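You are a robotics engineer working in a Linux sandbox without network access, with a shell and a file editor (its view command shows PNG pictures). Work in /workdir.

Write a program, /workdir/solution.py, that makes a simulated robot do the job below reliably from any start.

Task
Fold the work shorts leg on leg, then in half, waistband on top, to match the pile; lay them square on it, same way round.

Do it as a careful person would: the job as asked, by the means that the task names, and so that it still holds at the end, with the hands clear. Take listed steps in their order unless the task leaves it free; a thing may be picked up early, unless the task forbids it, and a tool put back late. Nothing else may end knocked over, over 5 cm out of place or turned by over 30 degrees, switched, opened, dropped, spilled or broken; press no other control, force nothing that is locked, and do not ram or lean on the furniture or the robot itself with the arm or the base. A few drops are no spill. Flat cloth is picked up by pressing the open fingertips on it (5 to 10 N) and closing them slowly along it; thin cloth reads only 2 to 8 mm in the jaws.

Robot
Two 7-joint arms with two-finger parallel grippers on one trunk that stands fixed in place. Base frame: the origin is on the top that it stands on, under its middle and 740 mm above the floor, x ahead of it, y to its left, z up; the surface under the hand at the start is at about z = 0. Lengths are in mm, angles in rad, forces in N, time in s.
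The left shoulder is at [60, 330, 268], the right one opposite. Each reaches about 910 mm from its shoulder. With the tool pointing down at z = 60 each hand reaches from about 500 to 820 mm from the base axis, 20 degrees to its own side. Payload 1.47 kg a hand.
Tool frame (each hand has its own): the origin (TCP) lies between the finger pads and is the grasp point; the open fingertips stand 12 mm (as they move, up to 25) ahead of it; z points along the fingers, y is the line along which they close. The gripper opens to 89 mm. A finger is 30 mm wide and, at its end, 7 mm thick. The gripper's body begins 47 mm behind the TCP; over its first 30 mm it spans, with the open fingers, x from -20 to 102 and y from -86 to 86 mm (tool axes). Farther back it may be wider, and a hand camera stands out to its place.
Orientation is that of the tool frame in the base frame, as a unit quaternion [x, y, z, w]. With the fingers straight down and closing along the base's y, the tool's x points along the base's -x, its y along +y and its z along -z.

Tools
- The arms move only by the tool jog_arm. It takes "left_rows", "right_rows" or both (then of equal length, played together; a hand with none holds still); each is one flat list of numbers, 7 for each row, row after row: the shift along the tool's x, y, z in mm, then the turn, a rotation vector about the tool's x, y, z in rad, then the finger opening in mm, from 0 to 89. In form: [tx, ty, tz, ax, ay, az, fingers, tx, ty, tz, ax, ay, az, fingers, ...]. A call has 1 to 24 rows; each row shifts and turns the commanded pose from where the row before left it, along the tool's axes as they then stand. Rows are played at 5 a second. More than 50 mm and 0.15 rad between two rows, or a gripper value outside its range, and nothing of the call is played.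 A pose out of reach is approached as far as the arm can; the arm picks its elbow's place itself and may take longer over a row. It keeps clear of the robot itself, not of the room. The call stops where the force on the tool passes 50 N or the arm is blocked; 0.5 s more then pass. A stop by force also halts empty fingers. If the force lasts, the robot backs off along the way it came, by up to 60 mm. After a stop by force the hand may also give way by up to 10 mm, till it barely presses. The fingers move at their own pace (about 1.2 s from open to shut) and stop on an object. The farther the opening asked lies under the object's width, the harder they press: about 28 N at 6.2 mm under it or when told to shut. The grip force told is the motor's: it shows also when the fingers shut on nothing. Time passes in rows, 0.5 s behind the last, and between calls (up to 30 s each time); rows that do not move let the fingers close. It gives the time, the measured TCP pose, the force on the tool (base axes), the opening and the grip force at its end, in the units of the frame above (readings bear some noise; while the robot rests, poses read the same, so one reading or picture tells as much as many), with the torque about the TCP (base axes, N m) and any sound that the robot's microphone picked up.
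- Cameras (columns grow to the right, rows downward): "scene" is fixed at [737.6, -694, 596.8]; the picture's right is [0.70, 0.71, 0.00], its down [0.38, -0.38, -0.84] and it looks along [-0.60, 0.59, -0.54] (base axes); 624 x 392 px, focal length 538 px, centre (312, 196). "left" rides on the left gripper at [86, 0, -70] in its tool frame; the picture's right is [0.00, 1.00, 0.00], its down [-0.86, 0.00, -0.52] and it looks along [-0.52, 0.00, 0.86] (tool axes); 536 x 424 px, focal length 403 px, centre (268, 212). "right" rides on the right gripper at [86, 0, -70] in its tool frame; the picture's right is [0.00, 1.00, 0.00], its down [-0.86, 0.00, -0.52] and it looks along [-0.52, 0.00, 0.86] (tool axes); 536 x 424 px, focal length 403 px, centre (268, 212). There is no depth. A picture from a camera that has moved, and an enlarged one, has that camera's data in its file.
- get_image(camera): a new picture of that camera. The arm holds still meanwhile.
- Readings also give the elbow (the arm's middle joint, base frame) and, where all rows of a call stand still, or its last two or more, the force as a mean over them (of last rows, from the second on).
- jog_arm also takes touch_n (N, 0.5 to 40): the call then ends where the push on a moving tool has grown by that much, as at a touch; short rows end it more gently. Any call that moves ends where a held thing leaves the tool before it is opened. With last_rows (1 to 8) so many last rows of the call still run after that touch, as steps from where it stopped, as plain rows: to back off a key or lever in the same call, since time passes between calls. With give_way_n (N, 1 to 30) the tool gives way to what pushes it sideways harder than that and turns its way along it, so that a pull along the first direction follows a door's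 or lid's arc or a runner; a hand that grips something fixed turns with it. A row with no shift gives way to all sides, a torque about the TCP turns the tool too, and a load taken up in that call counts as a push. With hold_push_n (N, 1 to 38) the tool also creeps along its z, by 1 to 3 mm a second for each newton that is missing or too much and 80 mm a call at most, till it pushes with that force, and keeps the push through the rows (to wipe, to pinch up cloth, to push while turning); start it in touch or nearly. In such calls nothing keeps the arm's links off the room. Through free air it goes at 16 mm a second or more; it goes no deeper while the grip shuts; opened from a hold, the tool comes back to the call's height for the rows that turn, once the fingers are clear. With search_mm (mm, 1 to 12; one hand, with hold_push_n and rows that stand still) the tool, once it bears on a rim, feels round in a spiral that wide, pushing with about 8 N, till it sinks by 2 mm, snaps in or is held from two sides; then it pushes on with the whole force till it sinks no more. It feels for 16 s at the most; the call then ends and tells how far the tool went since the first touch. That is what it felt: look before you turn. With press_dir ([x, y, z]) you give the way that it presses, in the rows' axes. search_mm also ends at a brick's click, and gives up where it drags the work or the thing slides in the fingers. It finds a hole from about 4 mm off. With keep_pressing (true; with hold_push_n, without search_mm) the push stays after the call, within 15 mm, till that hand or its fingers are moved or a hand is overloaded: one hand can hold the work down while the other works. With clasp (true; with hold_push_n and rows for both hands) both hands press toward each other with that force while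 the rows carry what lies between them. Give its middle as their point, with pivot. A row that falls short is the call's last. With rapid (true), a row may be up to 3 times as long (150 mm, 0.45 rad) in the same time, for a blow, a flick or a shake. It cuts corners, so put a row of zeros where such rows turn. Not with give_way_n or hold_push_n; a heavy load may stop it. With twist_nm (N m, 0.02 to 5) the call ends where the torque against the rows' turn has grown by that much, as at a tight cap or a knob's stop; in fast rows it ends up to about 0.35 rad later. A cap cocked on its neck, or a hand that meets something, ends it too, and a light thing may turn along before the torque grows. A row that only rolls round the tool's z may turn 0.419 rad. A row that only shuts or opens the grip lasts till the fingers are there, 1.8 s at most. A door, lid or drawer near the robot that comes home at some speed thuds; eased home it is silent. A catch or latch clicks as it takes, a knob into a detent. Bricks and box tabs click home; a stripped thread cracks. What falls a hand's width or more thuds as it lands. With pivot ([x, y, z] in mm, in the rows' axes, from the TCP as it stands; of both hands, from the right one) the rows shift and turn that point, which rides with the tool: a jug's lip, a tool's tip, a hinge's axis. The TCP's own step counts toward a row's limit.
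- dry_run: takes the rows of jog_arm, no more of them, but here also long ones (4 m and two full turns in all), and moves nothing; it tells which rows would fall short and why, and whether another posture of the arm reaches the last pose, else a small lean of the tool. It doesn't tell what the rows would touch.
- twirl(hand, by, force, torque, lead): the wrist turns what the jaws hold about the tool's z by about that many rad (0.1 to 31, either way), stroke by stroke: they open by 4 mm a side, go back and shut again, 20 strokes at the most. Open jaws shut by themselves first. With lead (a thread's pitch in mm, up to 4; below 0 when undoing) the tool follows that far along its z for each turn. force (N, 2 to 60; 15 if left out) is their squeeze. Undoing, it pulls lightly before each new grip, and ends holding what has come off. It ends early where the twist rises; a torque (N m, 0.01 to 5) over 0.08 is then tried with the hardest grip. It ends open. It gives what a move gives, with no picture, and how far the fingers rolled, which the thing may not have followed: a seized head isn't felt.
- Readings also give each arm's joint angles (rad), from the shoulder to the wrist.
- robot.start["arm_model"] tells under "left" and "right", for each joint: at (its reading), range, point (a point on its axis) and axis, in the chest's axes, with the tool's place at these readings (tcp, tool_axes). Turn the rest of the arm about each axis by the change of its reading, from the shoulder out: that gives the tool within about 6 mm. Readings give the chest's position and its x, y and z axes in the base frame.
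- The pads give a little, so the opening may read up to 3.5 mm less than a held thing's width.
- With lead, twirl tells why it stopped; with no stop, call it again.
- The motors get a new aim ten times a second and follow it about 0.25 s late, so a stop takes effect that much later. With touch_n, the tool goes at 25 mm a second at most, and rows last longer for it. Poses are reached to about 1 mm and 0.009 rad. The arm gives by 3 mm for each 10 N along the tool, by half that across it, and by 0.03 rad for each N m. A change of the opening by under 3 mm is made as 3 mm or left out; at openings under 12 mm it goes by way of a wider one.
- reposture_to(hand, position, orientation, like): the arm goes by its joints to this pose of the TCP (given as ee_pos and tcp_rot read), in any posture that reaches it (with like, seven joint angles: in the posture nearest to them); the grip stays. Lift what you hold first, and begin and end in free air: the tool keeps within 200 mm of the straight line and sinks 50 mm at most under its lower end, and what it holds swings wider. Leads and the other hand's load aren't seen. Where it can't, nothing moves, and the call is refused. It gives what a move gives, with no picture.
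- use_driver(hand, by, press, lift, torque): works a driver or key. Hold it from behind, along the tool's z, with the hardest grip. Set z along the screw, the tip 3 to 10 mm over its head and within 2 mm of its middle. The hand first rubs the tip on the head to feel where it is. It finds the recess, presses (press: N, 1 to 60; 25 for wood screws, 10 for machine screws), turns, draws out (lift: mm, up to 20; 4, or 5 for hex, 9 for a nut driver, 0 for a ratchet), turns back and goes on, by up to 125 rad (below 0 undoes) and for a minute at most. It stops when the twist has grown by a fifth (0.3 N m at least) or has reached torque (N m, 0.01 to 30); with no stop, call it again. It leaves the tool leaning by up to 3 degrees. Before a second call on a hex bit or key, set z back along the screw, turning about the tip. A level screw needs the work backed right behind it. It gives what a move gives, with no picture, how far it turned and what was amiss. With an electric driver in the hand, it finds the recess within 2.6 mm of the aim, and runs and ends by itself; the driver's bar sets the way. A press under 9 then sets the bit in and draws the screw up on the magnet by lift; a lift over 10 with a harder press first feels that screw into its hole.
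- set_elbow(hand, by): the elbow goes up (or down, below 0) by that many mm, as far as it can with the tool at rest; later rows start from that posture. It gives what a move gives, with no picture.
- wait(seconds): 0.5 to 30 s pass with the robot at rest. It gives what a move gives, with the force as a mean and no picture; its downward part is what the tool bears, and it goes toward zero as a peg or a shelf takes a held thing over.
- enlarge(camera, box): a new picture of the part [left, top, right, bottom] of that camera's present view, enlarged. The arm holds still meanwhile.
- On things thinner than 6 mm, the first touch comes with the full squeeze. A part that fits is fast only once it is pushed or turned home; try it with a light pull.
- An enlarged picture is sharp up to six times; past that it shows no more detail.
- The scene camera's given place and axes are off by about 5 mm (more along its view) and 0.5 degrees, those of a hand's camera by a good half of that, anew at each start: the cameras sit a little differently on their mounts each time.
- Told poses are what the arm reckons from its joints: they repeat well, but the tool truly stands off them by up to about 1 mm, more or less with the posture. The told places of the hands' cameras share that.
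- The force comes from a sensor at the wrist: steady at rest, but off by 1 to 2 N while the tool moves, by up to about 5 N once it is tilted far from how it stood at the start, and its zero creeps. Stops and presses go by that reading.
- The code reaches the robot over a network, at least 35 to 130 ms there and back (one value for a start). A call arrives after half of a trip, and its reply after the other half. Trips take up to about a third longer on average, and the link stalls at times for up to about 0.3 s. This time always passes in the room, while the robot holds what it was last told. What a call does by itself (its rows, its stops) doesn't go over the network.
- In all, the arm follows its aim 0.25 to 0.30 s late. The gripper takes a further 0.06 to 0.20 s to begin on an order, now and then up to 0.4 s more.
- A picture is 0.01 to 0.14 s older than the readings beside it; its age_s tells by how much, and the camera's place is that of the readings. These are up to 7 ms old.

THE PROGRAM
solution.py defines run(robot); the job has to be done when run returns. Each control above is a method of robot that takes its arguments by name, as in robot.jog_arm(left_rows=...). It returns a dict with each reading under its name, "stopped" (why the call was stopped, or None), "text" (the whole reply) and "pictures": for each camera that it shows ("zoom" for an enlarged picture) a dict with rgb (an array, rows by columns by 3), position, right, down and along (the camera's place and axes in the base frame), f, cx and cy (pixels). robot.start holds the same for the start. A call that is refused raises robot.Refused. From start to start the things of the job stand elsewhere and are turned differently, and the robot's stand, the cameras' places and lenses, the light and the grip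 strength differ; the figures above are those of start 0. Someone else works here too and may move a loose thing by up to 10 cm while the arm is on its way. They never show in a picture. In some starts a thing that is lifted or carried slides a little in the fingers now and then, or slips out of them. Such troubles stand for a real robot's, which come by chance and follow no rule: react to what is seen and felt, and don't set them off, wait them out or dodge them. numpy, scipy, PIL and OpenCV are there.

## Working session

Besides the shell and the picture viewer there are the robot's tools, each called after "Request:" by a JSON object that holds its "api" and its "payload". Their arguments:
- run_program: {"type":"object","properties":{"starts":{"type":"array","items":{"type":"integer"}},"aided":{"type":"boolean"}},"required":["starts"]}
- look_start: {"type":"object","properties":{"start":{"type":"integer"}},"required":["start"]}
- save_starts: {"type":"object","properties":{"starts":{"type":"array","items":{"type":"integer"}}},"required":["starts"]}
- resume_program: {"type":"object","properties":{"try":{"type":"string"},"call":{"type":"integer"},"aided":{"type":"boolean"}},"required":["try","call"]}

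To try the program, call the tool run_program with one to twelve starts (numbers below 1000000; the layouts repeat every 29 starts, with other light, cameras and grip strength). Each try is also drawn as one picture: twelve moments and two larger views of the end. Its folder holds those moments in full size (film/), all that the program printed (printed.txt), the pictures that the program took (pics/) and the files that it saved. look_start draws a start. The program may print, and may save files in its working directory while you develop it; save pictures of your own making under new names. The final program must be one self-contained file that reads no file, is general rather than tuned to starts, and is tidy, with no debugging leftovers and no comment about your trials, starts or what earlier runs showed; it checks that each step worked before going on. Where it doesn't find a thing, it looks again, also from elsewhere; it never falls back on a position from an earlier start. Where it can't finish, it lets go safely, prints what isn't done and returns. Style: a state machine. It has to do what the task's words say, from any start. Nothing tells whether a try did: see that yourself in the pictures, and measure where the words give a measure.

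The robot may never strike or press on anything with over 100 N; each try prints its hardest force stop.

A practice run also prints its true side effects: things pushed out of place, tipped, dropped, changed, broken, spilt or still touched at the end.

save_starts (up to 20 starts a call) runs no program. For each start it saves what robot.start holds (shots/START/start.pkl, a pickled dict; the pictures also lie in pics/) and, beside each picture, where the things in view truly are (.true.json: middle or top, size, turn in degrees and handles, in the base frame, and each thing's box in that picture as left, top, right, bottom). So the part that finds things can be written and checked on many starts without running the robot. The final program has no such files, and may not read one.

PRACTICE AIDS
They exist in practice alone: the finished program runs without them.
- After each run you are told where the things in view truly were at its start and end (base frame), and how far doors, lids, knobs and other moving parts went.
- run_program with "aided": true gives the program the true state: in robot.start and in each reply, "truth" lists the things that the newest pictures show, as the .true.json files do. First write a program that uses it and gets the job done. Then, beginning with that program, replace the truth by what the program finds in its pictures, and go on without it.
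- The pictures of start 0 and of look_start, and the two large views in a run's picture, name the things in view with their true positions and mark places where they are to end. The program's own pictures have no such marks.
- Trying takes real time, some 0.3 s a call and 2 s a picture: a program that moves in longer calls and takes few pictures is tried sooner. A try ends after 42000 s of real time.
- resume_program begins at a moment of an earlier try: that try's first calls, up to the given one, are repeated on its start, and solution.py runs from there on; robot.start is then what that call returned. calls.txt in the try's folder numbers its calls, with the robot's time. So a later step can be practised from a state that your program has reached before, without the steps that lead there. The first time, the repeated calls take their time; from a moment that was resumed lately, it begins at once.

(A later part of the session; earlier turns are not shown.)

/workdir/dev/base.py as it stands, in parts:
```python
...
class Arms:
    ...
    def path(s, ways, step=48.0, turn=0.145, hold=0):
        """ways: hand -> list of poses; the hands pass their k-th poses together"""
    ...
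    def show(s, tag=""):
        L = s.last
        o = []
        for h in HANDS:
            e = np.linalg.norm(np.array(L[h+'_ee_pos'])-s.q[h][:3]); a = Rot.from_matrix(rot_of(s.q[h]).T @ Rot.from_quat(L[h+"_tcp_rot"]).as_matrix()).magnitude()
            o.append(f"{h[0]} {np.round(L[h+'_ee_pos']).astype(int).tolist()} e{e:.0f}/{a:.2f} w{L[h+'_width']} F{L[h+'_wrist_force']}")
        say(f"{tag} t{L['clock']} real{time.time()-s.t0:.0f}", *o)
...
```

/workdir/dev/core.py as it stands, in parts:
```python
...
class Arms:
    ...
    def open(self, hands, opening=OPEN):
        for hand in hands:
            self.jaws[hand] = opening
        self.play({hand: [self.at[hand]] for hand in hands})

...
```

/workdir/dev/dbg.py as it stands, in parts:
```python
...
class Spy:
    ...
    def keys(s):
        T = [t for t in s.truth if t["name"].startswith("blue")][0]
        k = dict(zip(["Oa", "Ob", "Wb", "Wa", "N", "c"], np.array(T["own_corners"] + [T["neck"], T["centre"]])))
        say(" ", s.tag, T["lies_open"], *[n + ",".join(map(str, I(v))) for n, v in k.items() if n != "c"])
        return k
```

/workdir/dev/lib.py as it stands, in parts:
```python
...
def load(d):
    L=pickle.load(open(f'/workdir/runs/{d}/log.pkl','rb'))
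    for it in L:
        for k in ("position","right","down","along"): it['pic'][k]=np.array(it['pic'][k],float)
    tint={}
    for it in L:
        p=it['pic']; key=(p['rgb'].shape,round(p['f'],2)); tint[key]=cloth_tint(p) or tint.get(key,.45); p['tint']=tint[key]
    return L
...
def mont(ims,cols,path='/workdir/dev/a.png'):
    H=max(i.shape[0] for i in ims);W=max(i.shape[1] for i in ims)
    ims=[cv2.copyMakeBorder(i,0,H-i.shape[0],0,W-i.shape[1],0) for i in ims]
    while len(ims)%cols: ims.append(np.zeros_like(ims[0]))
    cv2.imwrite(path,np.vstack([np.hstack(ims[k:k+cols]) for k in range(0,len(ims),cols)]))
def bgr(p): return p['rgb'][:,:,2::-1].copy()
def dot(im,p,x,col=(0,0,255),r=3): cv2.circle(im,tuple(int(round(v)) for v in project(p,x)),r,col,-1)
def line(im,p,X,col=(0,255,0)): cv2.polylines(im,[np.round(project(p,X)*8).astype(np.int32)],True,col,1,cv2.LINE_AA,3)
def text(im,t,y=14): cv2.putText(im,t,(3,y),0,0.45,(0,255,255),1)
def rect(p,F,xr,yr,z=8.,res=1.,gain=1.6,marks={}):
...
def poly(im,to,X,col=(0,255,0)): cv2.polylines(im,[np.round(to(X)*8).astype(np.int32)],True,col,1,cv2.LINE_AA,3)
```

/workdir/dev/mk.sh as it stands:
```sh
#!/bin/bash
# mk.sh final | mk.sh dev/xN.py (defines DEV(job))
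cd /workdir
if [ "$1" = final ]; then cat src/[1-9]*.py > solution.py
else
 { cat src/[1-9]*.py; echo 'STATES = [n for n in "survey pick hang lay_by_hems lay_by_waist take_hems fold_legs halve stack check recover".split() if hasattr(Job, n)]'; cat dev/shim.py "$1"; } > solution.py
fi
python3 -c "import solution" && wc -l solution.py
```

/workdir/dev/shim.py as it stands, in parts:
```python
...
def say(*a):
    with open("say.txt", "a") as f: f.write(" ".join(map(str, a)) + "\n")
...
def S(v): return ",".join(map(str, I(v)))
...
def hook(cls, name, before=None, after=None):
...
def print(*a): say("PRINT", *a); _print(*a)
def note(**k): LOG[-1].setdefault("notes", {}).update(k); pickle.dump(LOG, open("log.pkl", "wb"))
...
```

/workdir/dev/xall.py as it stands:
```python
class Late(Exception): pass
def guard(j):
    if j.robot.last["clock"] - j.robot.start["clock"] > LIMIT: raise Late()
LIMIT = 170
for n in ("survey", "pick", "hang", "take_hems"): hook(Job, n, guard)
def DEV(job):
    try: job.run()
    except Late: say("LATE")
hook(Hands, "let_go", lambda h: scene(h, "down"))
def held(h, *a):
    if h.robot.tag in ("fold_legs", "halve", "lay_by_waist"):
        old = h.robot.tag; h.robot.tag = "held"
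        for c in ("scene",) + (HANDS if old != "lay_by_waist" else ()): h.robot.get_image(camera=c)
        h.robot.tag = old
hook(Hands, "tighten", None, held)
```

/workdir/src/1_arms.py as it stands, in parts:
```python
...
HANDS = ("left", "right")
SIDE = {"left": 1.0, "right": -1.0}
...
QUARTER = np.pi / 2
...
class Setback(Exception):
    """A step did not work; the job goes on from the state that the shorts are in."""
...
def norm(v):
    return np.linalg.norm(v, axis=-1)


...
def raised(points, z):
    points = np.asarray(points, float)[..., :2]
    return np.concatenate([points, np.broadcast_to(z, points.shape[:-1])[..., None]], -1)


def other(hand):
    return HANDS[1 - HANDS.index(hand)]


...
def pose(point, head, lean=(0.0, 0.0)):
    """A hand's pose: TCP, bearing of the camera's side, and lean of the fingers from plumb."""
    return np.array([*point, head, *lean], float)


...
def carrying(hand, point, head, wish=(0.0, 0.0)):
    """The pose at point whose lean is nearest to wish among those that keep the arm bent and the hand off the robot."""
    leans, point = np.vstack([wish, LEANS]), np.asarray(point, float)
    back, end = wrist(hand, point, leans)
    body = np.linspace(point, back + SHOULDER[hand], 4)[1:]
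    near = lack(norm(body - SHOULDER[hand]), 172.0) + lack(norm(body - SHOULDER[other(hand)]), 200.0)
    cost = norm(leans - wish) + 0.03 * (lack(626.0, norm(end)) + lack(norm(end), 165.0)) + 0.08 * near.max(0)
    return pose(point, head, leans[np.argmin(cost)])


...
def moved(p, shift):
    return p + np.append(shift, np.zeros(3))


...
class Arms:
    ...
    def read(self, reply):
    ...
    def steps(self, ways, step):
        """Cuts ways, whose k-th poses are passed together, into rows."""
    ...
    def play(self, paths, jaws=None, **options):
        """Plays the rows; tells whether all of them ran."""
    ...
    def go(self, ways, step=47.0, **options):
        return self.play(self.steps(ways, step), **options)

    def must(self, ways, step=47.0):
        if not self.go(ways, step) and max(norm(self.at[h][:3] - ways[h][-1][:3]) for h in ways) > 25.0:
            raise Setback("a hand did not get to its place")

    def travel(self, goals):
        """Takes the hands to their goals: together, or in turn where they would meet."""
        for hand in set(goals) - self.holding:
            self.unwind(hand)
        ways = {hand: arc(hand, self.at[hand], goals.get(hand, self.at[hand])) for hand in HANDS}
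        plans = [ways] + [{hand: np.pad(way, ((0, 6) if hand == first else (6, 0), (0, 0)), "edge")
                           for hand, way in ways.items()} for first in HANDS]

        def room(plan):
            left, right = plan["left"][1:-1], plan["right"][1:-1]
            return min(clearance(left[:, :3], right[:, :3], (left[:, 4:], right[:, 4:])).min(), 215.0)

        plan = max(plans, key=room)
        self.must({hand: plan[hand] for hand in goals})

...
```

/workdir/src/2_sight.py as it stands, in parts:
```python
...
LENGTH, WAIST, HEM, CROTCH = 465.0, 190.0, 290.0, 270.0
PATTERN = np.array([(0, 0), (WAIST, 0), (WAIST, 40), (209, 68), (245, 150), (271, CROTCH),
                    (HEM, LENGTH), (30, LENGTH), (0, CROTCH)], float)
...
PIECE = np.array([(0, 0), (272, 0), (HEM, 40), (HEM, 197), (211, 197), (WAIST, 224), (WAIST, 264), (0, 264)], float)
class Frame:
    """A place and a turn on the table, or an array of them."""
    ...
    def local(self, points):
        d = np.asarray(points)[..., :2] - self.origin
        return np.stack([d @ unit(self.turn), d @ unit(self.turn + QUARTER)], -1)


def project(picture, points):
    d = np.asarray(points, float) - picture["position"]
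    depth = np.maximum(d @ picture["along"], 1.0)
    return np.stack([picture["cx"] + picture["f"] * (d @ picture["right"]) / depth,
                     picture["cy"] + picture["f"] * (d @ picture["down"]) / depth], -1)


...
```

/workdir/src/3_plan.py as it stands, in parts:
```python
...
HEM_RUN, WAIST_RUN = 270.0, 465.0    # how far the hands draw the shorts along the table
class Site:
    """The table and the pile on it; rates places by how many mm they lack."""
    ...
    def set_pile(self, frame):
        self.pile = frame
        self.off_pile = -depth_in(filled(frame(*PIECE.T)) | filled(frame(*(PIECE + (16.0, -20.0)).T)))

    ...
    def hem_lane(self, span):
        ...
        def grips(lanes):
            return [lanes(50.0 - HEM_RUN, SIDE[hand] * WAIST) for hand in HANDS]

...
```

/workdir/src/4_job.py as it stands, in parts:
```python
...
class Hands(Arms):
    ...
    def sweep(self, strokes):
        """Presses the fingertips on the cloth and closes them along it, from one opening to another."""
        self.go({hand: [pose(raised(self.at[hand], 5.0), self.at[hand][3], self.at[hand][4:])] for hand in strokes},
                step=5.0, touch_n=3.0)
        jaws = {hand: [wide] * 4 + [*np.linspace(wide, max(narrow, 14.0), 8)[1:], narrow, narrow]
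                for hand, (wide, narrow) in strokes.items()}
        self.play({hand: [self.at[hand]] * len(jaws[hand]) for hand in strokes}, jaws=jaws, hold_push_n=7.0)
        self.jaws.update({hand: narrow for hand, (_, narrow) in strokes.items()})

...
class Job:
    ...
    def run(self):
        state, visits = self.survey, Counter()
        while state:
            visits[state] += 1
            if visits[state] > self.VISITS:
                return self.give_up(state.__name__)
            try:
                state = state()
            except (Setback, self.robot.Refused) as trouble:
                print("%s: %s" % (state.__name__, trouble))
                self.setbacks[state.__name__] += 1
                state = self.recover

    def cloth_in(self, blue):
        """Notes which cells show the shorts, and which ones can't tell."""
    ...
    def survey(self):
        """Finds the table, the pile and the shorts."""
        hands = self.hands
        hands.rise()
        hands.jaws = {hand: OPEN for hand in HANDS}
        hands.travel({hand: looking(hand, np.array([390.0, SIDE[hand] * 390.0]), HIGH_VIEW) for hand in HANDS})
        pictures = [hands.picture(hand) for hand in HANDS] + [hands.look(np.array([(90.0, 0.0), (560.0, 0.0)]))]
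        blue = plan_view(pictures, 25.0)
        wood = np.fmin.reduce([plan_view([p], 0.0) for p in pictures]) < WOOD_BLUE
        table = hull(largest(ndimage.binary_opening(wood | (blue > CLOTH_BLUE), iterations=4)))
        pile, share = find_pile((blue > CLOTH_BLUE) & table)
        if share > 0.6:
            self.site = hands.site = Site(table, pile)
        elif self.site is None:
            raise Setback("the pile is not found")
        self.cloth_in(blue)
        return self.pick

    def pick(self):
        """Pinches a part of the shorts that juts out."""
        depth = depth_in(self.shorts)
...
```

Request:
{"api": "run_program", "payload": {"starts": [33,35,29,32,54,55,37,38,34,57], "aided": true}}

```text
start 33: the program ran to its end; ended at 96 s after 39 calls; force stops 0; side effects: none; picture: runs/024_start33/film.png
truly, at the start (base frame, mm): blue work shorts middle [203.0, -34.0, 27.0], its own corners (two of the hem, then the upper outer ends) [[196.0, 23.0, 2.0], [117.0, -72.0, 1.0], [153.0, -28.0, 13.0], [138.0, 26.0, 1.0]], the middle of its top edge [90.0, -121.0, 33.0], 24% lying open; folded work shorts middle [493.0, 469.0, 24.0], turned 35.0 degrees; folded work shorts middle [496.0, 450.0, 8.0], turned 32.0 degrees
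truly, at the end (base frame, mm): blue work shorts middle [203.0, -34.0, 27.0], its own corners (two of the hem, then the upper outer ends) [[196.0, 23.0, 2.0], [117.0, -72.0, 1.0], [153.0, -28.0, 13.0], [138.0, 26.0, 1.0]], the middle of its top edge [90.0, -121.0, 33.0], 24% lying open; folded work shorts middle [493.0, 469.0, 24.0], turned 35.0 degrees; folded work shorts middle [496.0, 450.0, 8.0], turned 32.0 degrees

start 35: the program ran to its end; ended at 101 s after 40 calls; force stops 0; side effects: none; picture: runs/024_start35/film.png
truly, at the start (base frame, mm): blue work shorts middle [227.0, -5.0, 27.0], its own corners (two of the hem, then the upper outer ends) [[230.0, 53.0, 2.0], [135.0, -26.0, 1.0], [179.0, 11.0, 13.0], [174.0, 67.0, 1.0]], the middle of its top edge [99.0, -69.0, 34.0], 24% lying open; folded work shorts middle [490.0, 383.0, 24.0], turned 30.0 degrees; folded work shorts middle [488.0, 366.0, 8.0], turned 27.0 degrees
truly, at the end (base frame, mm): blue work shorts middle [227.0, -5.0, 27.0], its own corners (two of the hem, then the upper outer ends) [[230.0, 53.0, 2.0], [135.0, -26.0, 1.0], [179.0, 11.0, 13.0], [174.0, 67.0, 1.0]], the middle of its top edge [99.0, -69.0, 33.0], 24% lying open; folded work shorts middle [490.0, 383.0, 24.0], turned 30.0 degrees; folded work shorts middle [488.0, 366.0, 8.0], turned 27.0 degrees

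start 29: the program ran to its end; ended at 87 s after 34 calls; force stops 0; side effects: none; picture: runs/024_start29/film.png
truly, at the start (base frame, mm): blue work shorts middle [318.0, -344.0, 27.0], its own corners (two of the hem, then the upper outer ends) [[272.0, -307.0, 2.0], [283.0, -432.0, 1.0], [278.0, -374.0, 13.0], [229.0, -346.0, 1.0]], the middle of its top edge [298.0, -485.0, 34.0], 24% lying open; folded work shorts middle [227.0, 42.0, 24.0], turned 89.0 degrees; folded work shorts middle [247.0, 43.0, 8.0], turned 87.0 degrees
truly, at the end (base frame, mm): blue work shorts middle [318.0, -344.0, 27.0], its own corners (two of the hem, then the upper outer ends) [[272.0, -307.0, 2.0], [283.0, -432.0, 1.0], [278.0, -374.0, 13.0], [229.0, -346.0, 1.0]], the middle of its top edge [298.0, -485.0, 34.0], 24% lying open; folded work shorts middle [227.0, 42.0, 24.0], turned 89.0 degrees; folded work shorts middle [247.0, 43.0, 8.0], turned 87.0 degrees

start 32: the program ran to its end; ended at 107 s after 41 calls; force stops 0; side effects: none; picture: runs/024_start32/film.png
truly, at the start (base frame, mm): blue work shorts middle [293.0, -414.0, 27.0], its own corners (two of the hem, then the upper outer ends) [[253.0, -373.0, 1.0], [247.0, -496.0, 1.0], [249.0, -440.0, 13.0], [204.0, -405.0, 1.0]], the middle of its top edge [255.0, -552.0, 34.0], 24% lying open; folded work shorts middle [257.0, 71.0, 24.0], turned 110.0 degrees; folded work shorts middle [280.0, 66.0, 8.0], turned 108.0 degrees
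truly, at the end (base frame, mm): blue work shorts middle [293.0, -414.0, 27.0], its own corners (two of the hem, then the upper outer ends) [[253.0, -373.0, 2.0], [247.0, -496.0, 1.0], [249.0, -440.0, 13.0], [204.0, -405.0, 1.0]], the middle of its top edge [255.0, -552.0, 33.0], 24% lying open; folded work shorts middle [257.0, 71.0, 24.0], turned 110.0 degrees; folded work shorts middle [280.0, 66.0, 8.0], turned 108.0 degrees

start 54: the program ran to its end; ended at 106 s after 40 calls; force stops 0; side effects: none; picture: runs/024_start54/film.png
truly, at the start (base frame, mm): blue work shorts middle [295.0, -355.0, 27.0], its own corners (two of the hem, then the upper outer ends) [[260.0, -309.0, 1.0], [240.0, -431.0, 1.0], [249.0, -375.0, 13.0], [208.0, -335.0, 1.0]], the middle of its top edge [241.0, -487.0, 33.0], 24% lying open; folded work shorts middle [244.0, 78.0, 24.0], turned 93.0 degrees; folded work shorts middle [263.0, 80.0, 8.0], turned 90.0 degrees
truly, at the end (base frame, mm): blue work shorts middle [295.0, -355.0, 27.0], its own corners (two of the hem, then the upper outer ends) [[260.0, -309.0, 1.0], [240.0, -431.0, 1.0], [249.0, -375.0, 13.0], [208.0, -335.0, 1.0]], the middle of its top edge [241.0, -487.0, 33.0], 24% lying open; folded work shorts middle [244.0, 78.0, 24.0], turned 93.0 degrees; folded work shorts middle [263.0, 80.0, 8.0], turned 90.0 degrees

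start 55: the program ran to its end; ended at 84 s after 34 calls; force stops 0; side effects: none; picture: runs/024_start55/film.png
truly, at the start (base frame, mm): blue work shorts middle [382.0, -359.0, 27.0], its own corners (two of the hem, then the upper outer ends) [[356.0, -308.0, 1.0], [316.0, -426.0, 1.0], [334.0, -371.0, 13.0], [300.0, -326.0, 1.0]], the middle of its top edge [308.0, -481.0, 33.0], 24% lying open; folded work shorts middle [255.0, 54.0, 24.0], turned 78.0 degrees; folded work shorts middle [268.0, 42.0, 8.0], turned 75.0 degrees
truly, at the end (base frame, mm): blue work shorts middle [382.0, -359.0, 27.0], its own corners (two of the hem, then the upper outer ends) [[356.0, -308.0, 1.0], [316.0, -426.0, 1.0], [334.0, -371.0, 13.0], [300.0, -326.0, 1.0]], the middle of its top edge [308.0, -481.0, 33.0], 24% lying open; folded work shorts middle [255.0, 54.0, 24.0], turned 78.0 degrees; folded work shorts middle [268.0, 42.0, 8.0], turned 75.0 degrees

start 37: the program ran to its end; ended at 100 s after 39 calls; force stops 0; side effects: none; picture: runs/024_start37/film.png
truly, at the start (base frame, mm): blue work shorts middle [309.0, -142.0, 27.0], its own corners (two of the hem, then the upper outer ends) [[283.0, -90.0, 1.0], [243.0, -208.0, 1.0], [261.0, -153.0, 13.0], [227.0, -109.0, 1.0]], the middle of its top edge [235.0, -263.0, 33.0], 24% lying open; folded work shorts middle [299.0, 250.0, 24.0], turned 82.0 degrees; folded work shorts middle [316.0, 241.0, 8.0], turned 80.0 degrees
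truly, at the end (base frame, mm): blue work shorts middle [309.0, -142.0, 27.0], its own corners (two of the hem, then the upper outer ends) [[283.0, -90.0, 1.0], [243.0, -208.0, 1.0], [261.0, -153.0, 13.0], [227.0, -109.0, 1.0]], the middle of its top edge [235.0, -263.0, 33.0], 24% lying open; folded work shorts middle [299.0, 250.0, 24.0], turned 82.0 degrees; folded work shorts middle [316.0, 241.0, 8.0], turned 80.0 degrees

start 38: the program ran to its end; ended at 99 s after 38 calls; force stops 0; side effects: none; picture: runs/024_start38/film.png
truly, at the start (base frame, mm): blue work shorts middle [292.0, -157.0, 27.0], its own corners (two of the hem, then the upper outer ends) [[267.0, -106.0, 1.0], [224.0, -222.0, 1.0], [243.0, -168.0, 13.0], [211.0, -122.0, 1.0]], the middle of its top edge [214.0, -277.0, 34.0], 24% lying open; folded work shorts middle [284.0, 233.0, 24.0], turned 89.0 degrees; folded work shorts middle [304.0, 232.0, 8.0], turned 86.0 degrees
truly, at the end (base frame, mm): blue work shorts middle [292.0, -157.0, 27.0], its own corners (two of the hem, then the upper outer ends) [[267.0, -106.0, 1.0], [224.0, -222.0, 1.0], [243.0, -168.0, 13.0], [211.0, -122.0, 1.0]], the middle of its top edge [214.0, -277.0, 34.0], 24% lying open; folded work shorts middle [284.0, 233.0, 24.0], turned 89.0 degrees; folded work shorts middle [304.0, 232.0, 8.0], turned 86.0 degrees

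start 34: the program ran to its end; ended at 98 s after 39 calls; force stops 0; side effects: none; picture: runs/024_start34/film.png
truly, at the start (base frame, mm): blue work shorts middle [378.0, -238.0, 27.0], its own corners (two of the hem, then the upper outer ends) [[330.0, -206.0, 2.0], [352.0, -328.0, 1.0], [341.0, -272.0, 13.0], [290.0, -248.0, 1.0]], the middle of its top edge [372.0, -380.0, 34.0], 24% lying open; folded work shorts middle [299.0, 233.0, 24.0], turned 102.0 degrees; folded work shorts middle [316.0, 230.0, 8.0], turned 100.0 degrees
truly, at the end (base frame, mm): blue work shorts middle [378.0, -238.0, 27.0], its own corners (two of the hem, then the upper outer ends) [[330.0, -206.0, 2.0], [352.0, -328.0, 1.0], [341.0, -272.0, 13.0], [290.0, -248.0, 1.0]], the middle of its top edge [372.0, -380.0, 34.0], 24% lying open; folded work shorts middle [299.0, 233.0, 24.0], turned 102.0 degrees; folded work shorts middle [316.0, 230.0, 8.0], turned 100.0 degrees

start 57: the program ran to its end; ended at 102 s after 40 calls; force stops 0; side effects: none; picture: runs/024_start57/film.png
truly, at the start (base frame, mm): blue work shorts middle [222.0, -17.0, 27.0], its own corners (two of the hem, then the upper outer ends) [[227.0, 40.0, 2.0], [130.0, -38.0, 1.0], [175.0, -1.0, 13.0], [170.0, 55.0, 1.0]], the middle of its top edge [95.0, -80.0, 33.0], 24% lying open; folded work shorts middle [528.0, 390.0, 24.0], turned 60.0 degrees; folded work shorts middle [539.0, 374.0, 8.0], turned 57.0 degrees
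truly, at the end (base frame, mm): blue work shorts middle [222.0, -17.0, 27.0], its own corners (two of the hem, then the upper outer ends) [[227.0, 40.0, 2.0], [130.0, -38.0, 1.0], [175.0, -1.0, 13.0], [170.0, 55.0, 1.0]], the middle of its top edge [95.0, -80.0, 33.0], 24% lying open; folded work shorts middle [528.0, 390.0, 24.0], turned 60.0 degrees; folded work shorts middle [539.0, 374.0, 8.0], turned 57.0 degrees
```

```bash
cd /workdir; cat > dev/reh.sh <<'E'
for d in runs/$1_*; do echo "== ${d#runs/}: $(grep -E "^  (lay|pinch)" $d/say.txt | sed -E 's/ (Oa|Ob|Wa|Wb|N):[0-9]+//g; s/^ +//; s/pinch/p/' | tr '\n' ';')";  grep -E "^( ! (short|stop)|FAIL|Trace|.*Error)" $d/say.txt | sed -E 's/row [0-9]+ \(//; s/the arm (would )?//' | cut -c1-200; done
E
bash dev/reh.sh 024
```

```text
== 024_start29: lay 480,-400 0;p l220,-224 r220,-576;p r226,-225 l546,-40;lay 500,180 350;p r489,218 l304,258;lay 339,-110 -4;
 ! short waist 13 left : row 22: meet the other arm; short by 6.0 mm and 0.07 rad) 237,-222,209 229,-583,210
 ! short waist 15 left : row 3: meet the other arm; short by 11.0 mm and 0.0 rad) 225,-225,190 227,-576,202
FAIL waist a hand did not get to its place
== 024_start32: lay 540,-360 0;p l280,-184 r280,-536;lay 300,140 110;p l310,112 r437,-236;lay 220,-280 210;p r252,-302 l421,-213;lay 413,-36 16;
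== 024_start33: lay 460,180 350;p l235,398 r173,52;lay 200,240 140;p l223,221 r506,-17;lay 240,-20 220;p r276,-36 l426,81;lay 420,290 -59;
== 024_start34: lay 500,-260 0;p l240,-84 r240,-436;lay 200,20 140;p l223,1 r506,-237;lay 240,-240 200;p r268,-267 l449,-209;lay 441,98 8;
== 024_start35: lay 480,400 0;p l220,576 r220,224;lay 200,220 160;p l228,210 r576,83;lay 240,-20 220;p r276,-36 l426,81;lay 408,209 -63;
== 024_start37: lay 480,-220 0;p l220,-44 r220,-396;lay 160,40 150;p l186,25 r506,-160;lay 240,-220 190;p r263,-252 l451,-226;lay 384,78 -12;
== 024_start38: lay 480,-220 0;p l220,-44 r220,-396;lay 200,20 140;p l223,1 r506,-237;lay 240,-220 190;p r263,-252 l451,-226;lay 383,69 -5;
 ! short halve 38 left : row 7: meet the robot's body; short by 7.0 mm and 0.052 rad) 138,315,298 123,124,292
FAIL halve a hand did not get to its place
== 024_start54: lay 520,-380 0;p l260,-204 r260,-556;lay 200,-240 210;p r226,-225 l546,-40;lay 480,-100 330;p r483,-61 l322,40;lay 360,-79 -1;
== 024_start55: lay 480,-400 0;p l220,-224 r220,-576;p r226,-225 l546,-40;lay 540,160 350;p r529,198 l344,238;lay 329,-129 -16;
 ! short waist 13 left : row 22: meet the other arm; short by 12.0 mm and 0.14 rad) 242,-220,208 230,-582,208
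 ! short waist 15 left : row 3: meet the other arm; short by 7.0 mm and 0.0 rad) 227,-224,195 227,-576,202
FAIL waist a hand did not get to its place
== 024_start57: lay 480,260 0;p l220,436 r220,84;lay 200,240 150;p l226,225 r546,40;lay 240,-20 220;p r276,-36 l426,81;lay 544,197 -34;
```

```bash
cd /workdir && python3 - <<'E'
s=open('src/1_arms.py').read()
s=s.replace("SHOULDER[other(hand)]), 200.0)","SHOULDER[other(hand)]), 220.0 if point[2] > 70.0 else 180.0)")
old=s[s.index('    def must('):s.index('    def travel(')]
new='''    def must(self, ways, step=47.0):
        """Goes the whole way, passing over rows that fall only a little short."""
        for _ in range(4):
            paths = self.steps(ways, step)
            if self.play(paths):
                return
            off = np.max([norm(path[:, :3] - self.at[hand][:3]) for hand, path in paths.items()], 0)
            if off[-1] < 25.0:
                return
            if off.min() > 30.0 or self.reply["stopped"]:
                break
            ways = {hand: path[min(np.argmin(off) + 2, len(path) - 1):] for hand, path in paths.items()}
        raise Setback("a hand did not get to its place")

'''
s=s.replace(old,new)
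open('src/1_arms.py','w').write(s)
s=open('src/3_plan.py').read()
s=s.replace("return [lanes(50.0 - HEM_RUN, SIDE[hand] * WAIST) for hand in HANDS]","return [lanes(-HEM_RUN, SIDE[hand] * (WAIST - 25.0)) for hand in HANDS]")
open('src/3_plan.py','w').write(s)
s=open('src/4_job.py').read()
s=s.replace('''        self.go({hand: [pose(raised(self.at[hand], 5.0), self.at[hand][3], self.at[hand][4:])] for hand in strokes},
                step=5.0, touch_n=3.0)
''','''        drop = min(self.at[hand][2] for hand in strokes) - 5.0
        self.go({hand: [moved(self.at[hand], (0.0, 0.0, -drop))] for hand in strokes}, step=5.0, touch_n=3.0)
''')
s=s.replace('''                self.setbacks[state.__name__] += 1
''','''                self.setbacks[state.__name__] += 1
                if self.lane:
                    self.site.failed.append(self.lane)
''')
s=s.replace('''        if share > 0.6:
            self.site = hands.site = Site(table, pile)
        elif self.site is None:
            raise Setback("the pile is not found")
''','''        if self.site is None:
            if share < 0.6:
                raise Setback("the pile is not found")
            self.site = hands.site = Site(table, pile)
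        elif share > 0.6:
            self.site.set_pile(pile)
''')
open('src/4_job.py','w').write(s)
E
grep -n "stopped" runs/024_start38/calls.txt | head -3; grep -c "! stop" runs/024_*/say.txt | head -3
cat >> dev/xall.py <<'E'
def spy(name, show):
    f = globals()[name]
    def g(*a, **k):
        r = f(*a, **k); say("  " + name, show(r)); return r
    globals()[name] = g
spy("find_waist", lambda r: f"{r[1]:.0f}")
spy("find_slit", lambda r: f"c{r[0,2]:.0f} h{r[-1,2]:.0f} w{r[-min(8,len(r)),1]:.0f}" if len(r) else "-")
spy("find_legs", lambda r: (note(legs=(r[0].origin, r[0].turn)), f"{r[1]:.0f} O{S(r[2])} I{S(r[3])}")[1])
def fin(j, r):
    note(pile=(j.site.pile.origin, j.site.pile.turn))
    say("  final", *[n + S([*j.site.pile.local(v), v[2]]) for n, v in j.robot.keys().items()])
hook(Job, "check", None, fin)
E
sed -i 's/LIMIT = 170/LIMIT = 200/' dev/xall.py; dev/mk.sh dev/xall.py
```

```text
runs/024_start29/say.txt:0
runs/024_start32/say.txt:0
runs/024_start33/say.txt:0
1270 solution.py
```

Request:
{"api": "run_program", "payload": {"starts": [30,34,44,32,31,35], "aided": true}}

```text
start 30: the program ran to its end; ended at 273 s after 127 calls; force stops 0; side effects: none; picture: runs/025_start30/film.png
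truly, at the start (base frame, mm): blue work shorts middle [353.0, -201.0, 27.0], its own corners (two of the hem, then the upper outer ends) [[324.0, -150.0, 2.0], [288.0, -269.0, 1.0], [304.0, -214.0, 13.0], [269.0, -170.0, 1.0]], the middle of its top edge [282.0, -324.0, 34.0], 24% lying open; folded work shorts middle [372.0, 300.0, 24.0], turned 95.0 degrees; folded work shorts middle [391.0, 301.0, 8.0], turned 92.0 degrees
truly, at the end (base frame, mm): blue work shorts middle [389.0, 282.0, 46.0], its own corners (two of the hem, then the upper outer ends) [[356.0, 443.0, 43.0], [321.0, 426.0, 49.0], [246.0, 326.0, 47.0], [251.0, 322.0, 63.0]], the middle of its top edge [242.0, 140.0, 50.0], 30% lying open; folded work shorts middle [372.0, 300.0, 24.0], turned 95.0 degrees

start 34: the program ran to its end; ended at 342 s after 158 calls; force stops 0; side effects: none; picture: runs/025_start34/film.png
truly, at the start (base frame, mm): blue work shorts middle [378.0, -238.0, 27.0], its own corners (two of the hem, then the upper outer ends) [[330.0, -206.0, 2.0], [352.0, -328.0, 1.0], [341.0, -272.0, 13.0], [290.0, -248.0, 1.0]], the middle of its top edge [372.0, -380.0, 34.0], 24% lying open; folded work shorts middle [299.0, 233.0, 24.0], turned 102.0 degrees; folded work shorts middle [316.0, 230.0, 8.0], turned 100.0 degrees
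truly, at the end (base frame, mm): blue work shorts middle [325.0, 212.0, 44.0], its own corners (two of the hem, then the upper outer ends) [[282.0, 358.0, 34.0], [244.0, 352.0, 35.0], [161.0, 230.0, 47.0], [172.0, 245.0, 56.0]], the middle of its top edge [182.0, 65.0, 53.0], 31% lying open; folded work shorts middle [299.0, 233.0, 24.0], turned 102.0 degrees
hang: the cloth left the right hand
hang: the cloth left the left hand

start 44: the program ran to its end; ended at 211 s after 92 calls; force stops 0; side effects: none; picture: runs/025_start44/film.png
truly, at the start (base frame, mm): blue work shorts middle [354.0, -135.0, 27.0], its own corners (two of the hem, then the upper outer ends) [[330.0, -83.0, 1.0], [284.0, -198.0, 1.0], [305.0, -145.0, 13.0], [274.0, -98.0, 1.0]], the middle of its top edge [274.0, -253.0, 33.0], 24% lying open; folded work shorts middle [363.0, 314.0, 24.0], turned 100.0 degrees; folded work shorts middle [380.0, 312.0, 8.0], turned 97.0 degrees
truly, at the end (base frame, mm): blue work shorts middle [525.0, -129.0, 21.0], its own corners (two of the hem, then the upper outer ends) [[520.0, 103.0, 5.0], [480.0, -474.0, 5.0], [555.0, -112.0, 7.0], [469.0, 138.0, 13.0]], the middle of its top edge [530.0, 1.0, 45.0], 28% lying open; folded work shorts middle [363.0, 314.0, 24.0], turned 100.0 degrees

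start 32: the program ran to its end; ended at 220 s after 93 calls; force stops 0; side effects: work shorts is still touched; picture: runs/025_start32/film.png
truly, at the start (base frame, mm): blue work shorts middle [293.0, -414.0, 27.0], its own corners (two of the hem, then the upper outer ends) [[253.0, -373.0, 1.0], [247.0, -496.0, 1.0], [249.0, -440.0, 13.0], [204.0, -405.0, 1.0]], the middle of its top edge [255.0, -552.0, 34.0], 24% lying open; folded work shorts middle [257.0, 71.0, 24.0], turned 110.0 degrees; folded work shorts middle [280.0, 66.0, 8.0], turned 108.0 degrees
truly, at the end (base frame, mm): blue work shorts middle [385.0, 71.0, 174.0], its own corners (two of the hem, then the upper outer ends) [[396.0, 164.0, 482.0], [300.0, -119.0, 2.0], [429.0, -60.0, 19.0], [396.0, 235.0, 129.0]], the middle of its top edge [334.0, 87.0, 40.0], 19% lying open
hang: the cloth left the left hand
hang: the cloth left the left hand
hang: the cloth left the left hand
pick: the cloth left the left hand

start 31: the program ran to its end; ended at 214 s after 102 calls; force stops 0; side effects: work shorts is still touched; picture: runs/025_start31/film.png
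truly, at the start (base frame, mm): blue work shorts middle [241.0, -52.0, 27.0], its own corners (two of the hem, then the upper outer ends) [[227.0, 4.0, 2.0], [160.0, -101.0, 1.0], [191.0, -52.0, 13.0], [169.0, 0.0, 1.0]], the middle of its top edge [139.0, -152.0, 33.0], 24% lying open; folded work shorts middle [500.0, 425.0, 24.0], turned 46.0 degrees; folded work shorts middle [515.0, 414.0, 8.0], turned 44.0 degrees
truly, at the end (base frame, mm): blue work shorts middle [350.0, 11.0, 449.0], its own corners (two of the hem, then the upper outer ends) [[364.0, 31.0, 828.0], [311.0, -96.0, 178.0], [336.0, 16.0, 220.0], [438.0, 1.0, 397.0]], the middle of its top edge [325.0, 119.0, 324.0], 13% lying open; folded work shorts middle [500.0, 425.0, 24.0], turned 46.0 degrees
hang: the cloth left the left hand
hang: no low corner is seen

start 35: the program ran to its end; ended at 217 s after 99 calls; force stops 0; side effects: work shorts is still touched; picture: runs/025_start35/film.png
truly, at the start (base frame, mm): blue work shorts middle [227.0, -5.0, 27.0], its own corners (two of the hem, then the upper outer ends) [[230.0, 53.0, 2.0], [135.0, -26.0, 1.0], [179.0, 11.0, 13.0], [174.0, 67.0, 1.0]], the middle of its top edge [99.0, -69.0, 34.0], 24% lying open; folded work shorts middle [490.0, 383.0, 24.0], turned 30.0 degrees; folded work shorts middle [488.0, 366.0, 8.0], turned 27.0 degrees
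truly, at the end (base frame, mm): blue work shorts middle [373.0, 206.0, 213.0], its own corners (two of the hem, then the upper outer ends) [[465.0, 184.0, 1.0], [389.0, 159.0, 539.0], [325.0, 187.0, 143.0], [278.0, 283.0, 1.0]], the middle of its top edge [348.0, 166.0, 81.0], 13% lying open
hang: the cloth left the left hand
hang: the cloth left the left hand
hang: the cloth left the right hand
```

```bash
cd /workdir; cat > dev/sum.sh <<'E'
for d in runs/$1_*; do echo "== ${d#runs/}"; python3 - $d <<'P'
import sys,re
o=''
for l in open(sys.argv[1]+'/say.txt'):
    l=l.strip()
    if re.match(r'(! wound|! reposture|real|laid|grab)',l): continue
    if re.match(r'[A-Z_]{3,} #',l): o+=('\n' if l[:3] in('LAY','FOL','HAL','SUR','END') else ' ')+' '.join(l.split()[:3]); continue
    if l.startswith('seen'): l=' '.join(l.split()[:2])
    if l.startswith('shut'): l='w'+'/'.join(re.findall(r' w([\d.]+)',l))
    if l.startswith('corner'): l='c '+' '.join(l.split()[2:3]+l.split()[4:5])
    if l.startswith('pinch'): l='p '+' '.join(re.findall(r'[lr]-?\d+,-?\d+ \w+:\d+',l))
    o+='; '+l.replace('find_','')[:130]
print(o.strip())
P
done
E
bash dev/sum.sh 025
```

```text
== 025_start30
SURVEY #0 t0 PICK #6 t10; p l296,-32 Oa:121; w4.3 HANG #10 t24; c Ob:70 L521 HANG #26 t60; c Oa:43 L648; taut 540 T0.9
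LAY_BY_HEMS #41 t92; lay 540,-200 0; seen 0.43; waist 8
LAY_BY_WAIST #52 t115; p l414,34 Wa:20 r366,-318 Wb:26; w5.9/5.6; taut 370 T9.0; lay 140,40 160; seen 0.9; waist 9; slit c268 h440 w88
FOLD_LEGS #73 t162; slit c268 h440 w88; p l164,28 N:65 r498,-83 Ob:284; ! stop fold_legs 79 stopped in row 1 (right hand): the held thing left the tool; the commanded pose is now the measured one; ! stop fold_legs 85 stopped in row 1 (right hand): the held thing left the tool; the commanded pose is now the measured one; w9.2/4.0; taut 368 T0.8; lay 240,-200 200; ~l #96 w8.9>5.0 z345
HALVE #103 t222; seen 0.48; legs 17 O271,-475 I27,-457; p r248,-216 N:270 l434,-175 Ob:184; w8.2/11.2; taut 193 T2.5; lay 489,153 -0; ~r #118 w10.6>7.3 z347 CHECK #125 t270; final Oa298,140,43 Ob283,176,49 Wb187,256,47 Wa183,252,63 N2,271,50
END #127 t273
== 025_start31
SURVEY #0 t0 PICK #6 t10; p l238,124 Oa:120; w7.6 HANG #10 t24; ~l #11 w7.6>6.0 z416; c Ob:40 L503 HANG #24 t57; c Oa:47 L660; PRINT hang: the cloth left the left hand RECOVER #35 t81 HANG #38 t89; c Oa:48 L659; taut 540 T1.0
LAY_BY_HEMS #52 t117; lay 480,340 0; seen 0.52; waist inf PICK #63 t141; p l466,82 Ob:18; w6.0 HANG #67 t156; c Oa:39 L611 HANG #81 t188; PRINT hang: no low corner is seen RECOVER #99 t206; LATE
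END #102 t214
== 025_start32
SURVEY #0 t0 PICK #6 t10; p r284,-542 N:30; w8.7 HANG #10 t25; ~r #11 w8.7>7.1 z417; c Oa:47 L420; PRINT hang: the cloth left the left hand RECOVER #21 t52 HANG #24 t60; c Oa:45 L425; PRINT hang: the cloth left the left hand RECOVER #34 t82 HANG #37 t90; c Oa:47 L427; ~l #50 w1.9>0.3 z542; ! stop hang 50 stopped in row 1 (left hand): the held thing left the tool; the commanded pose is now the measured one; PRINT hang: the cloth left the left hand RECOVER #50 t120
SURVEY #53 t127 PICK #58 t133; p l432,144 Oa:73; PRINT pick: the cloth left the left hand RECOVER #62 t147
SURVEY #66 t156 PICK #71 t162; p r480,-76 Oa:123; w4.3 HANG #75 t183; c Oa:52 L449; LATE
END #93 t220
== 025_start34
SURVEY #0 t0 PICK #6 t10; p l258,-114 Oa:116; w10.9 HANG #10 t24; ~l #11 w10.9>8.7 z415; ~l #12 w8.7>7.3 z877; c Ob:40 L533; PRINT hang: the cloth left the right hand RECOVER #22 t46 HANG #25 t54; c Ob:38 L533 HANG #42 t83; c Wa:44 L658; PRINT hang: the cloth left the left hand RECOVER #55 t109 HANG #58 t118; c Oa:40 L669; taut 541 T0.7
LAY_BY_HEMS #72 t148; lay 540,-240 0; seen 0.56; waist 9
LAY_BY_WAIST #83 t171; p l363,-32 Wa:26 r324,-383 Wb:26; w6.7/9.5; ~l #88 w6.7>4.5 z475; taut 372 T9.0; lay 160,-40 190; seen 0.9; waist 12; slit c264 h444 w67
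FOLD_LEGS #104 t220; slit c264 h444 w67; p l189,-30 N:70 r537,45 Oa:268; ! stop fold_legs 110 stopped in row 1 (right hand): the held thing left the tool; the commanded pose is now the measured one; ! stop fold_legs 115 stopped in row 9 (right hand): the held thing left the tool; the commanded pose is now the measured one; w9.2/6.7; ~r #121 w6.7>4.8 z354; taut 371 T2.4; lay 240,-220 190; ~l #127 w8.1>4.8 z345
HALVE #134 t287; seen 0.48; legs 11 O286,-473 I29,-463; p r250,-241 N:274 l439,-228 Ob:205; w12.0/14.8; ~l #143 w12.0>10.4 z336; taut 195 T4.0; lay 440,102 9; ~l #149 w10.4>7.6 z345; ~r #149 w14.0>7.3 z349 CHECK #156 t339; final Oa283,126,34 Ob284,164,35 Wb182,270,47 Wa194,256,56 N16,283,53
END #158 t342
== 025_start35
SURVEY #0 t0 PICK #6 t11; p l272,168 Oa:122; w7.6 HANG #10 t25; ~l #11 w7.6>6.0 z416; c Ob:44 L515 HANG #24 t56; c Oa:57 L648; PRINT hang: the cloth left the left hand RECOVER #37 t78 HANG #40 t87; c Oa:75 L646; PRINT hang: the cloth left the left hand RECOVER #52 t105 HANG #55 t112; c Oa:44 L659; taut 539 T0.7
LAY_BY_HEMS #69 t140; lay 480,340 0; seen 0.52; waist inf PICK #80 t164; p l488,86 Ob:24; w2.0 HANG #84 t180; c Wa:41 L559; ~r #96 w1.6>0.0 z504; PRINT hang: the cloth left the right hand RECOVER #96 t210; LATE
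END #99 t217
== 025_start44
SURVEY #0 t0 PICK #6 t10; p l314,28 Oa:112; w7.5 HANG #10 t23; c Ob:34 L507 HANG #24 t54; c Oa:63 L654; taut 541 T0.8
LAY_BY_HEMS #39 t86; lay 540,-160 0; seen 0.36; waist 29 TAKE_HEMS #50 t108; seen 0.36; p l582,107 N:66 r483,-448 Ob:34; w6.7/6.1; ~l #57 w6.7>5.2 z394; taut 541 T1.2
LAY_BY_HEMS #60 t135; lay 540,-160 0; seen 0.32; waist 25 TAKE_HEMS #71 t157; seen 0.32; p l526,127 Oa:31 r563,-357 Ob:126; w7.2/4.3; taut 529 T2.9
LAY_BY_HEMS #81 t188; lay 540,-160 0; seen 0.28; waist 26; LATE
END #92 t211
```

```bash
cd /workdir
cat > dev/tf.py <<'E'
exec(open('/workdir/dev/lib.py').read())
ims=[]
for d in sys.argv[1:]:
  L=load(d); flat=None
  for k,it in enumerate(L):
    n=it.get('notes',{})
    if it['tag']=='lay_by_waist' and 'lane' in n: flat=it
    if 'legs' in n:
      if flat:
        F=Frame(*flat['notes']['lane']); im,to=rect(flat['pic'],Frame(F.origin,F.turn-QUARTER),(-330,330),(-500,70),res=1.45); ims.append(im)
      F=Frame(*n['legs']); im,to=rect(it['pic'],F,(-60,380),(-510,40),res=1.4,marks=keys(it)); poly(im,to,F(*(PATTERN*(1,-1)).T)); ims.append(im)
    if it['tag']=='check' and 'pile' in n:
      F=Frame(*n['pile']); b=[i for i in L[:k] if i['tag']=='halve' and 'notes' not in i][0]
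      for i,z in((b,30),(it,45)):
        im,to=rect(i['pic'],F,(-50,360),(-70,320),z=z,res=1.,marks=keys(it) if i is it else {}); poly(im,to,F(*PIECE.T)); text(im,d); ims.append(im)
mont(ims,4)
E
python3 dev/tf.py 025_start30 025_start34
```

```text
(no output)
```

View /workdir/dev/a.png

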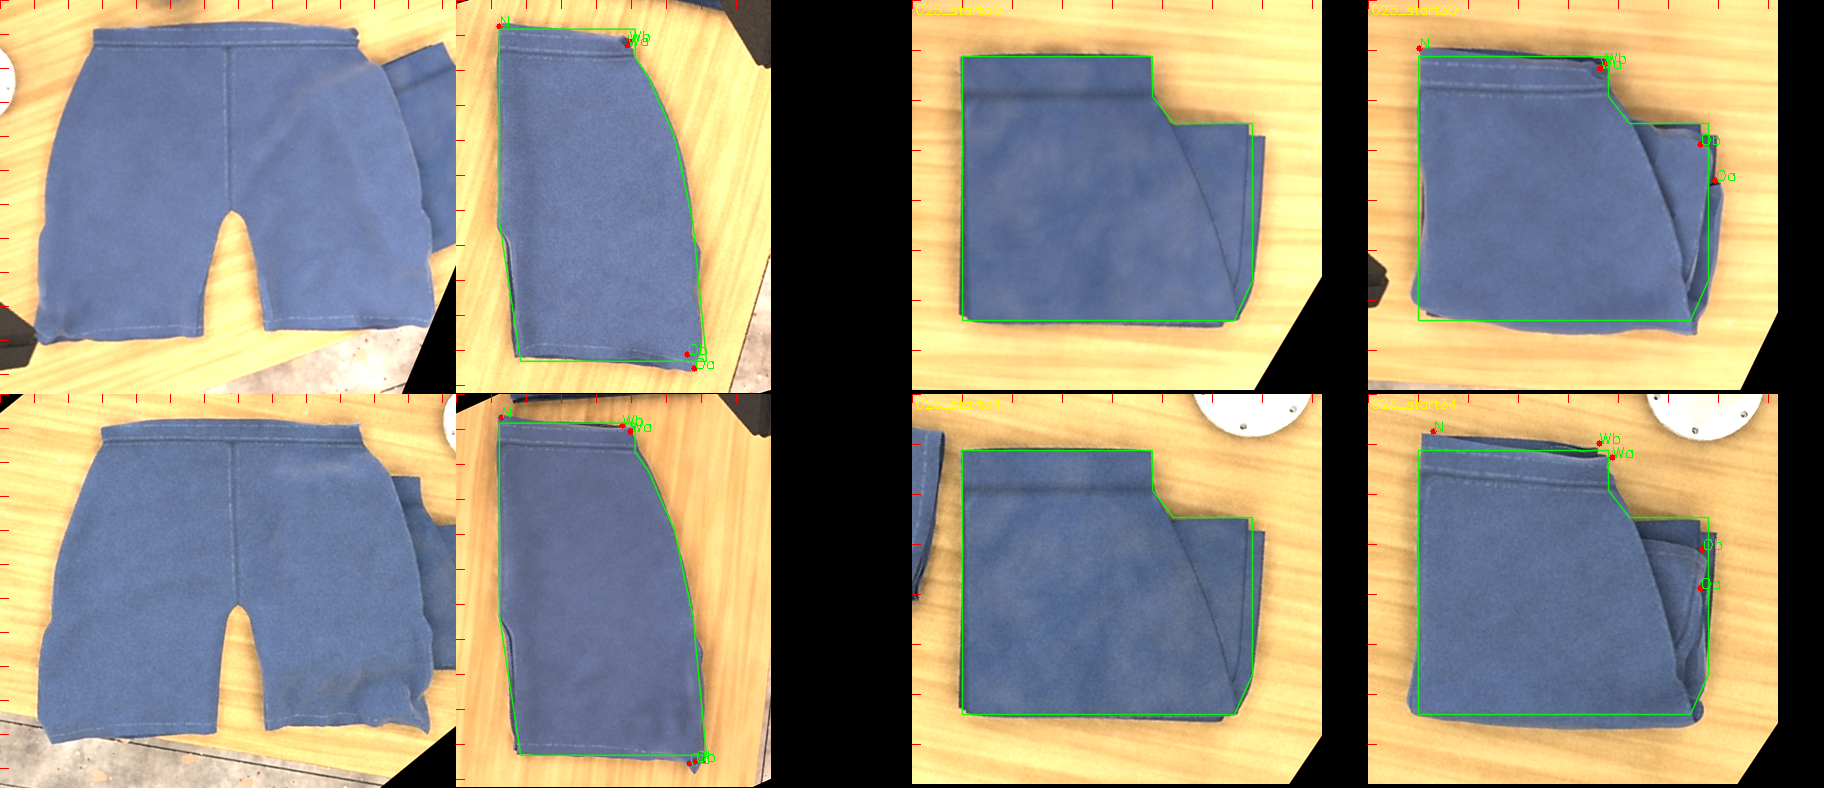

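```bash
cd /workdir && cat > dev/tg.py <<'E'
exec(open('/workdir/dev/lib.py').read())
import re
ims=[]
for d in sys.argv[1:]:
  L=load(d); S=open(f'runs/{d}/say.txt').read().split('\n')
  calls=[(k,int(re.search(r'#(\d+)',l).group(1))) for k,l in enumerate(S) if re.match(r'[A-Z_]{3,} #',l)]
  for k,l in enumerate(S):
    if not l.startswith('  corner'): continue
    c=np.array(l.split()[1].split(','),float); nxt=[n for j,n in calls if j>k][0]
    it=[i for i in L if i['tag']=='hang' and i['call']<=nxt][-1]; p=it['pic']
    g=[x for x in S[k+1:k+3] if x.startswith('  grab')]
    w='/'.join(re.findall(r' w([\d.]+)',g[0])) if g else 'MISS'
    K=keys(it); n=min(K,key=lambda a:norm(K[a]-c)); f=raised(p['along'][:2]/norm(p['along'][:2]),0.); s=np.array([-f[1],f[0],0]); e=c-K[n]
    im=bgr(p); dot(im,p,c,(0,0,255)); dot(im,p,K[n],(0,255,0),2); line(im,p,[c-40*s,c+40*s],(0,255,255))
    u=project(p,c).astype(int); im=cv2.copyMakeBorder(im,120,120,120,120,0)[u[1]+50:u[1]+230,u[0]+25:u[0]+215][::-1,::-1].copy()
    text(im,f"{d[9:]} {w}"); text(im,f"f{e@f:.0f} s{e@s:.0f} z{e[2]:.0f}",172); ims.append(im)
mont(ims,8)
E
python3 dev/tg.py $(cd runs; ls -d 025*)
```

```text
(no output)
```

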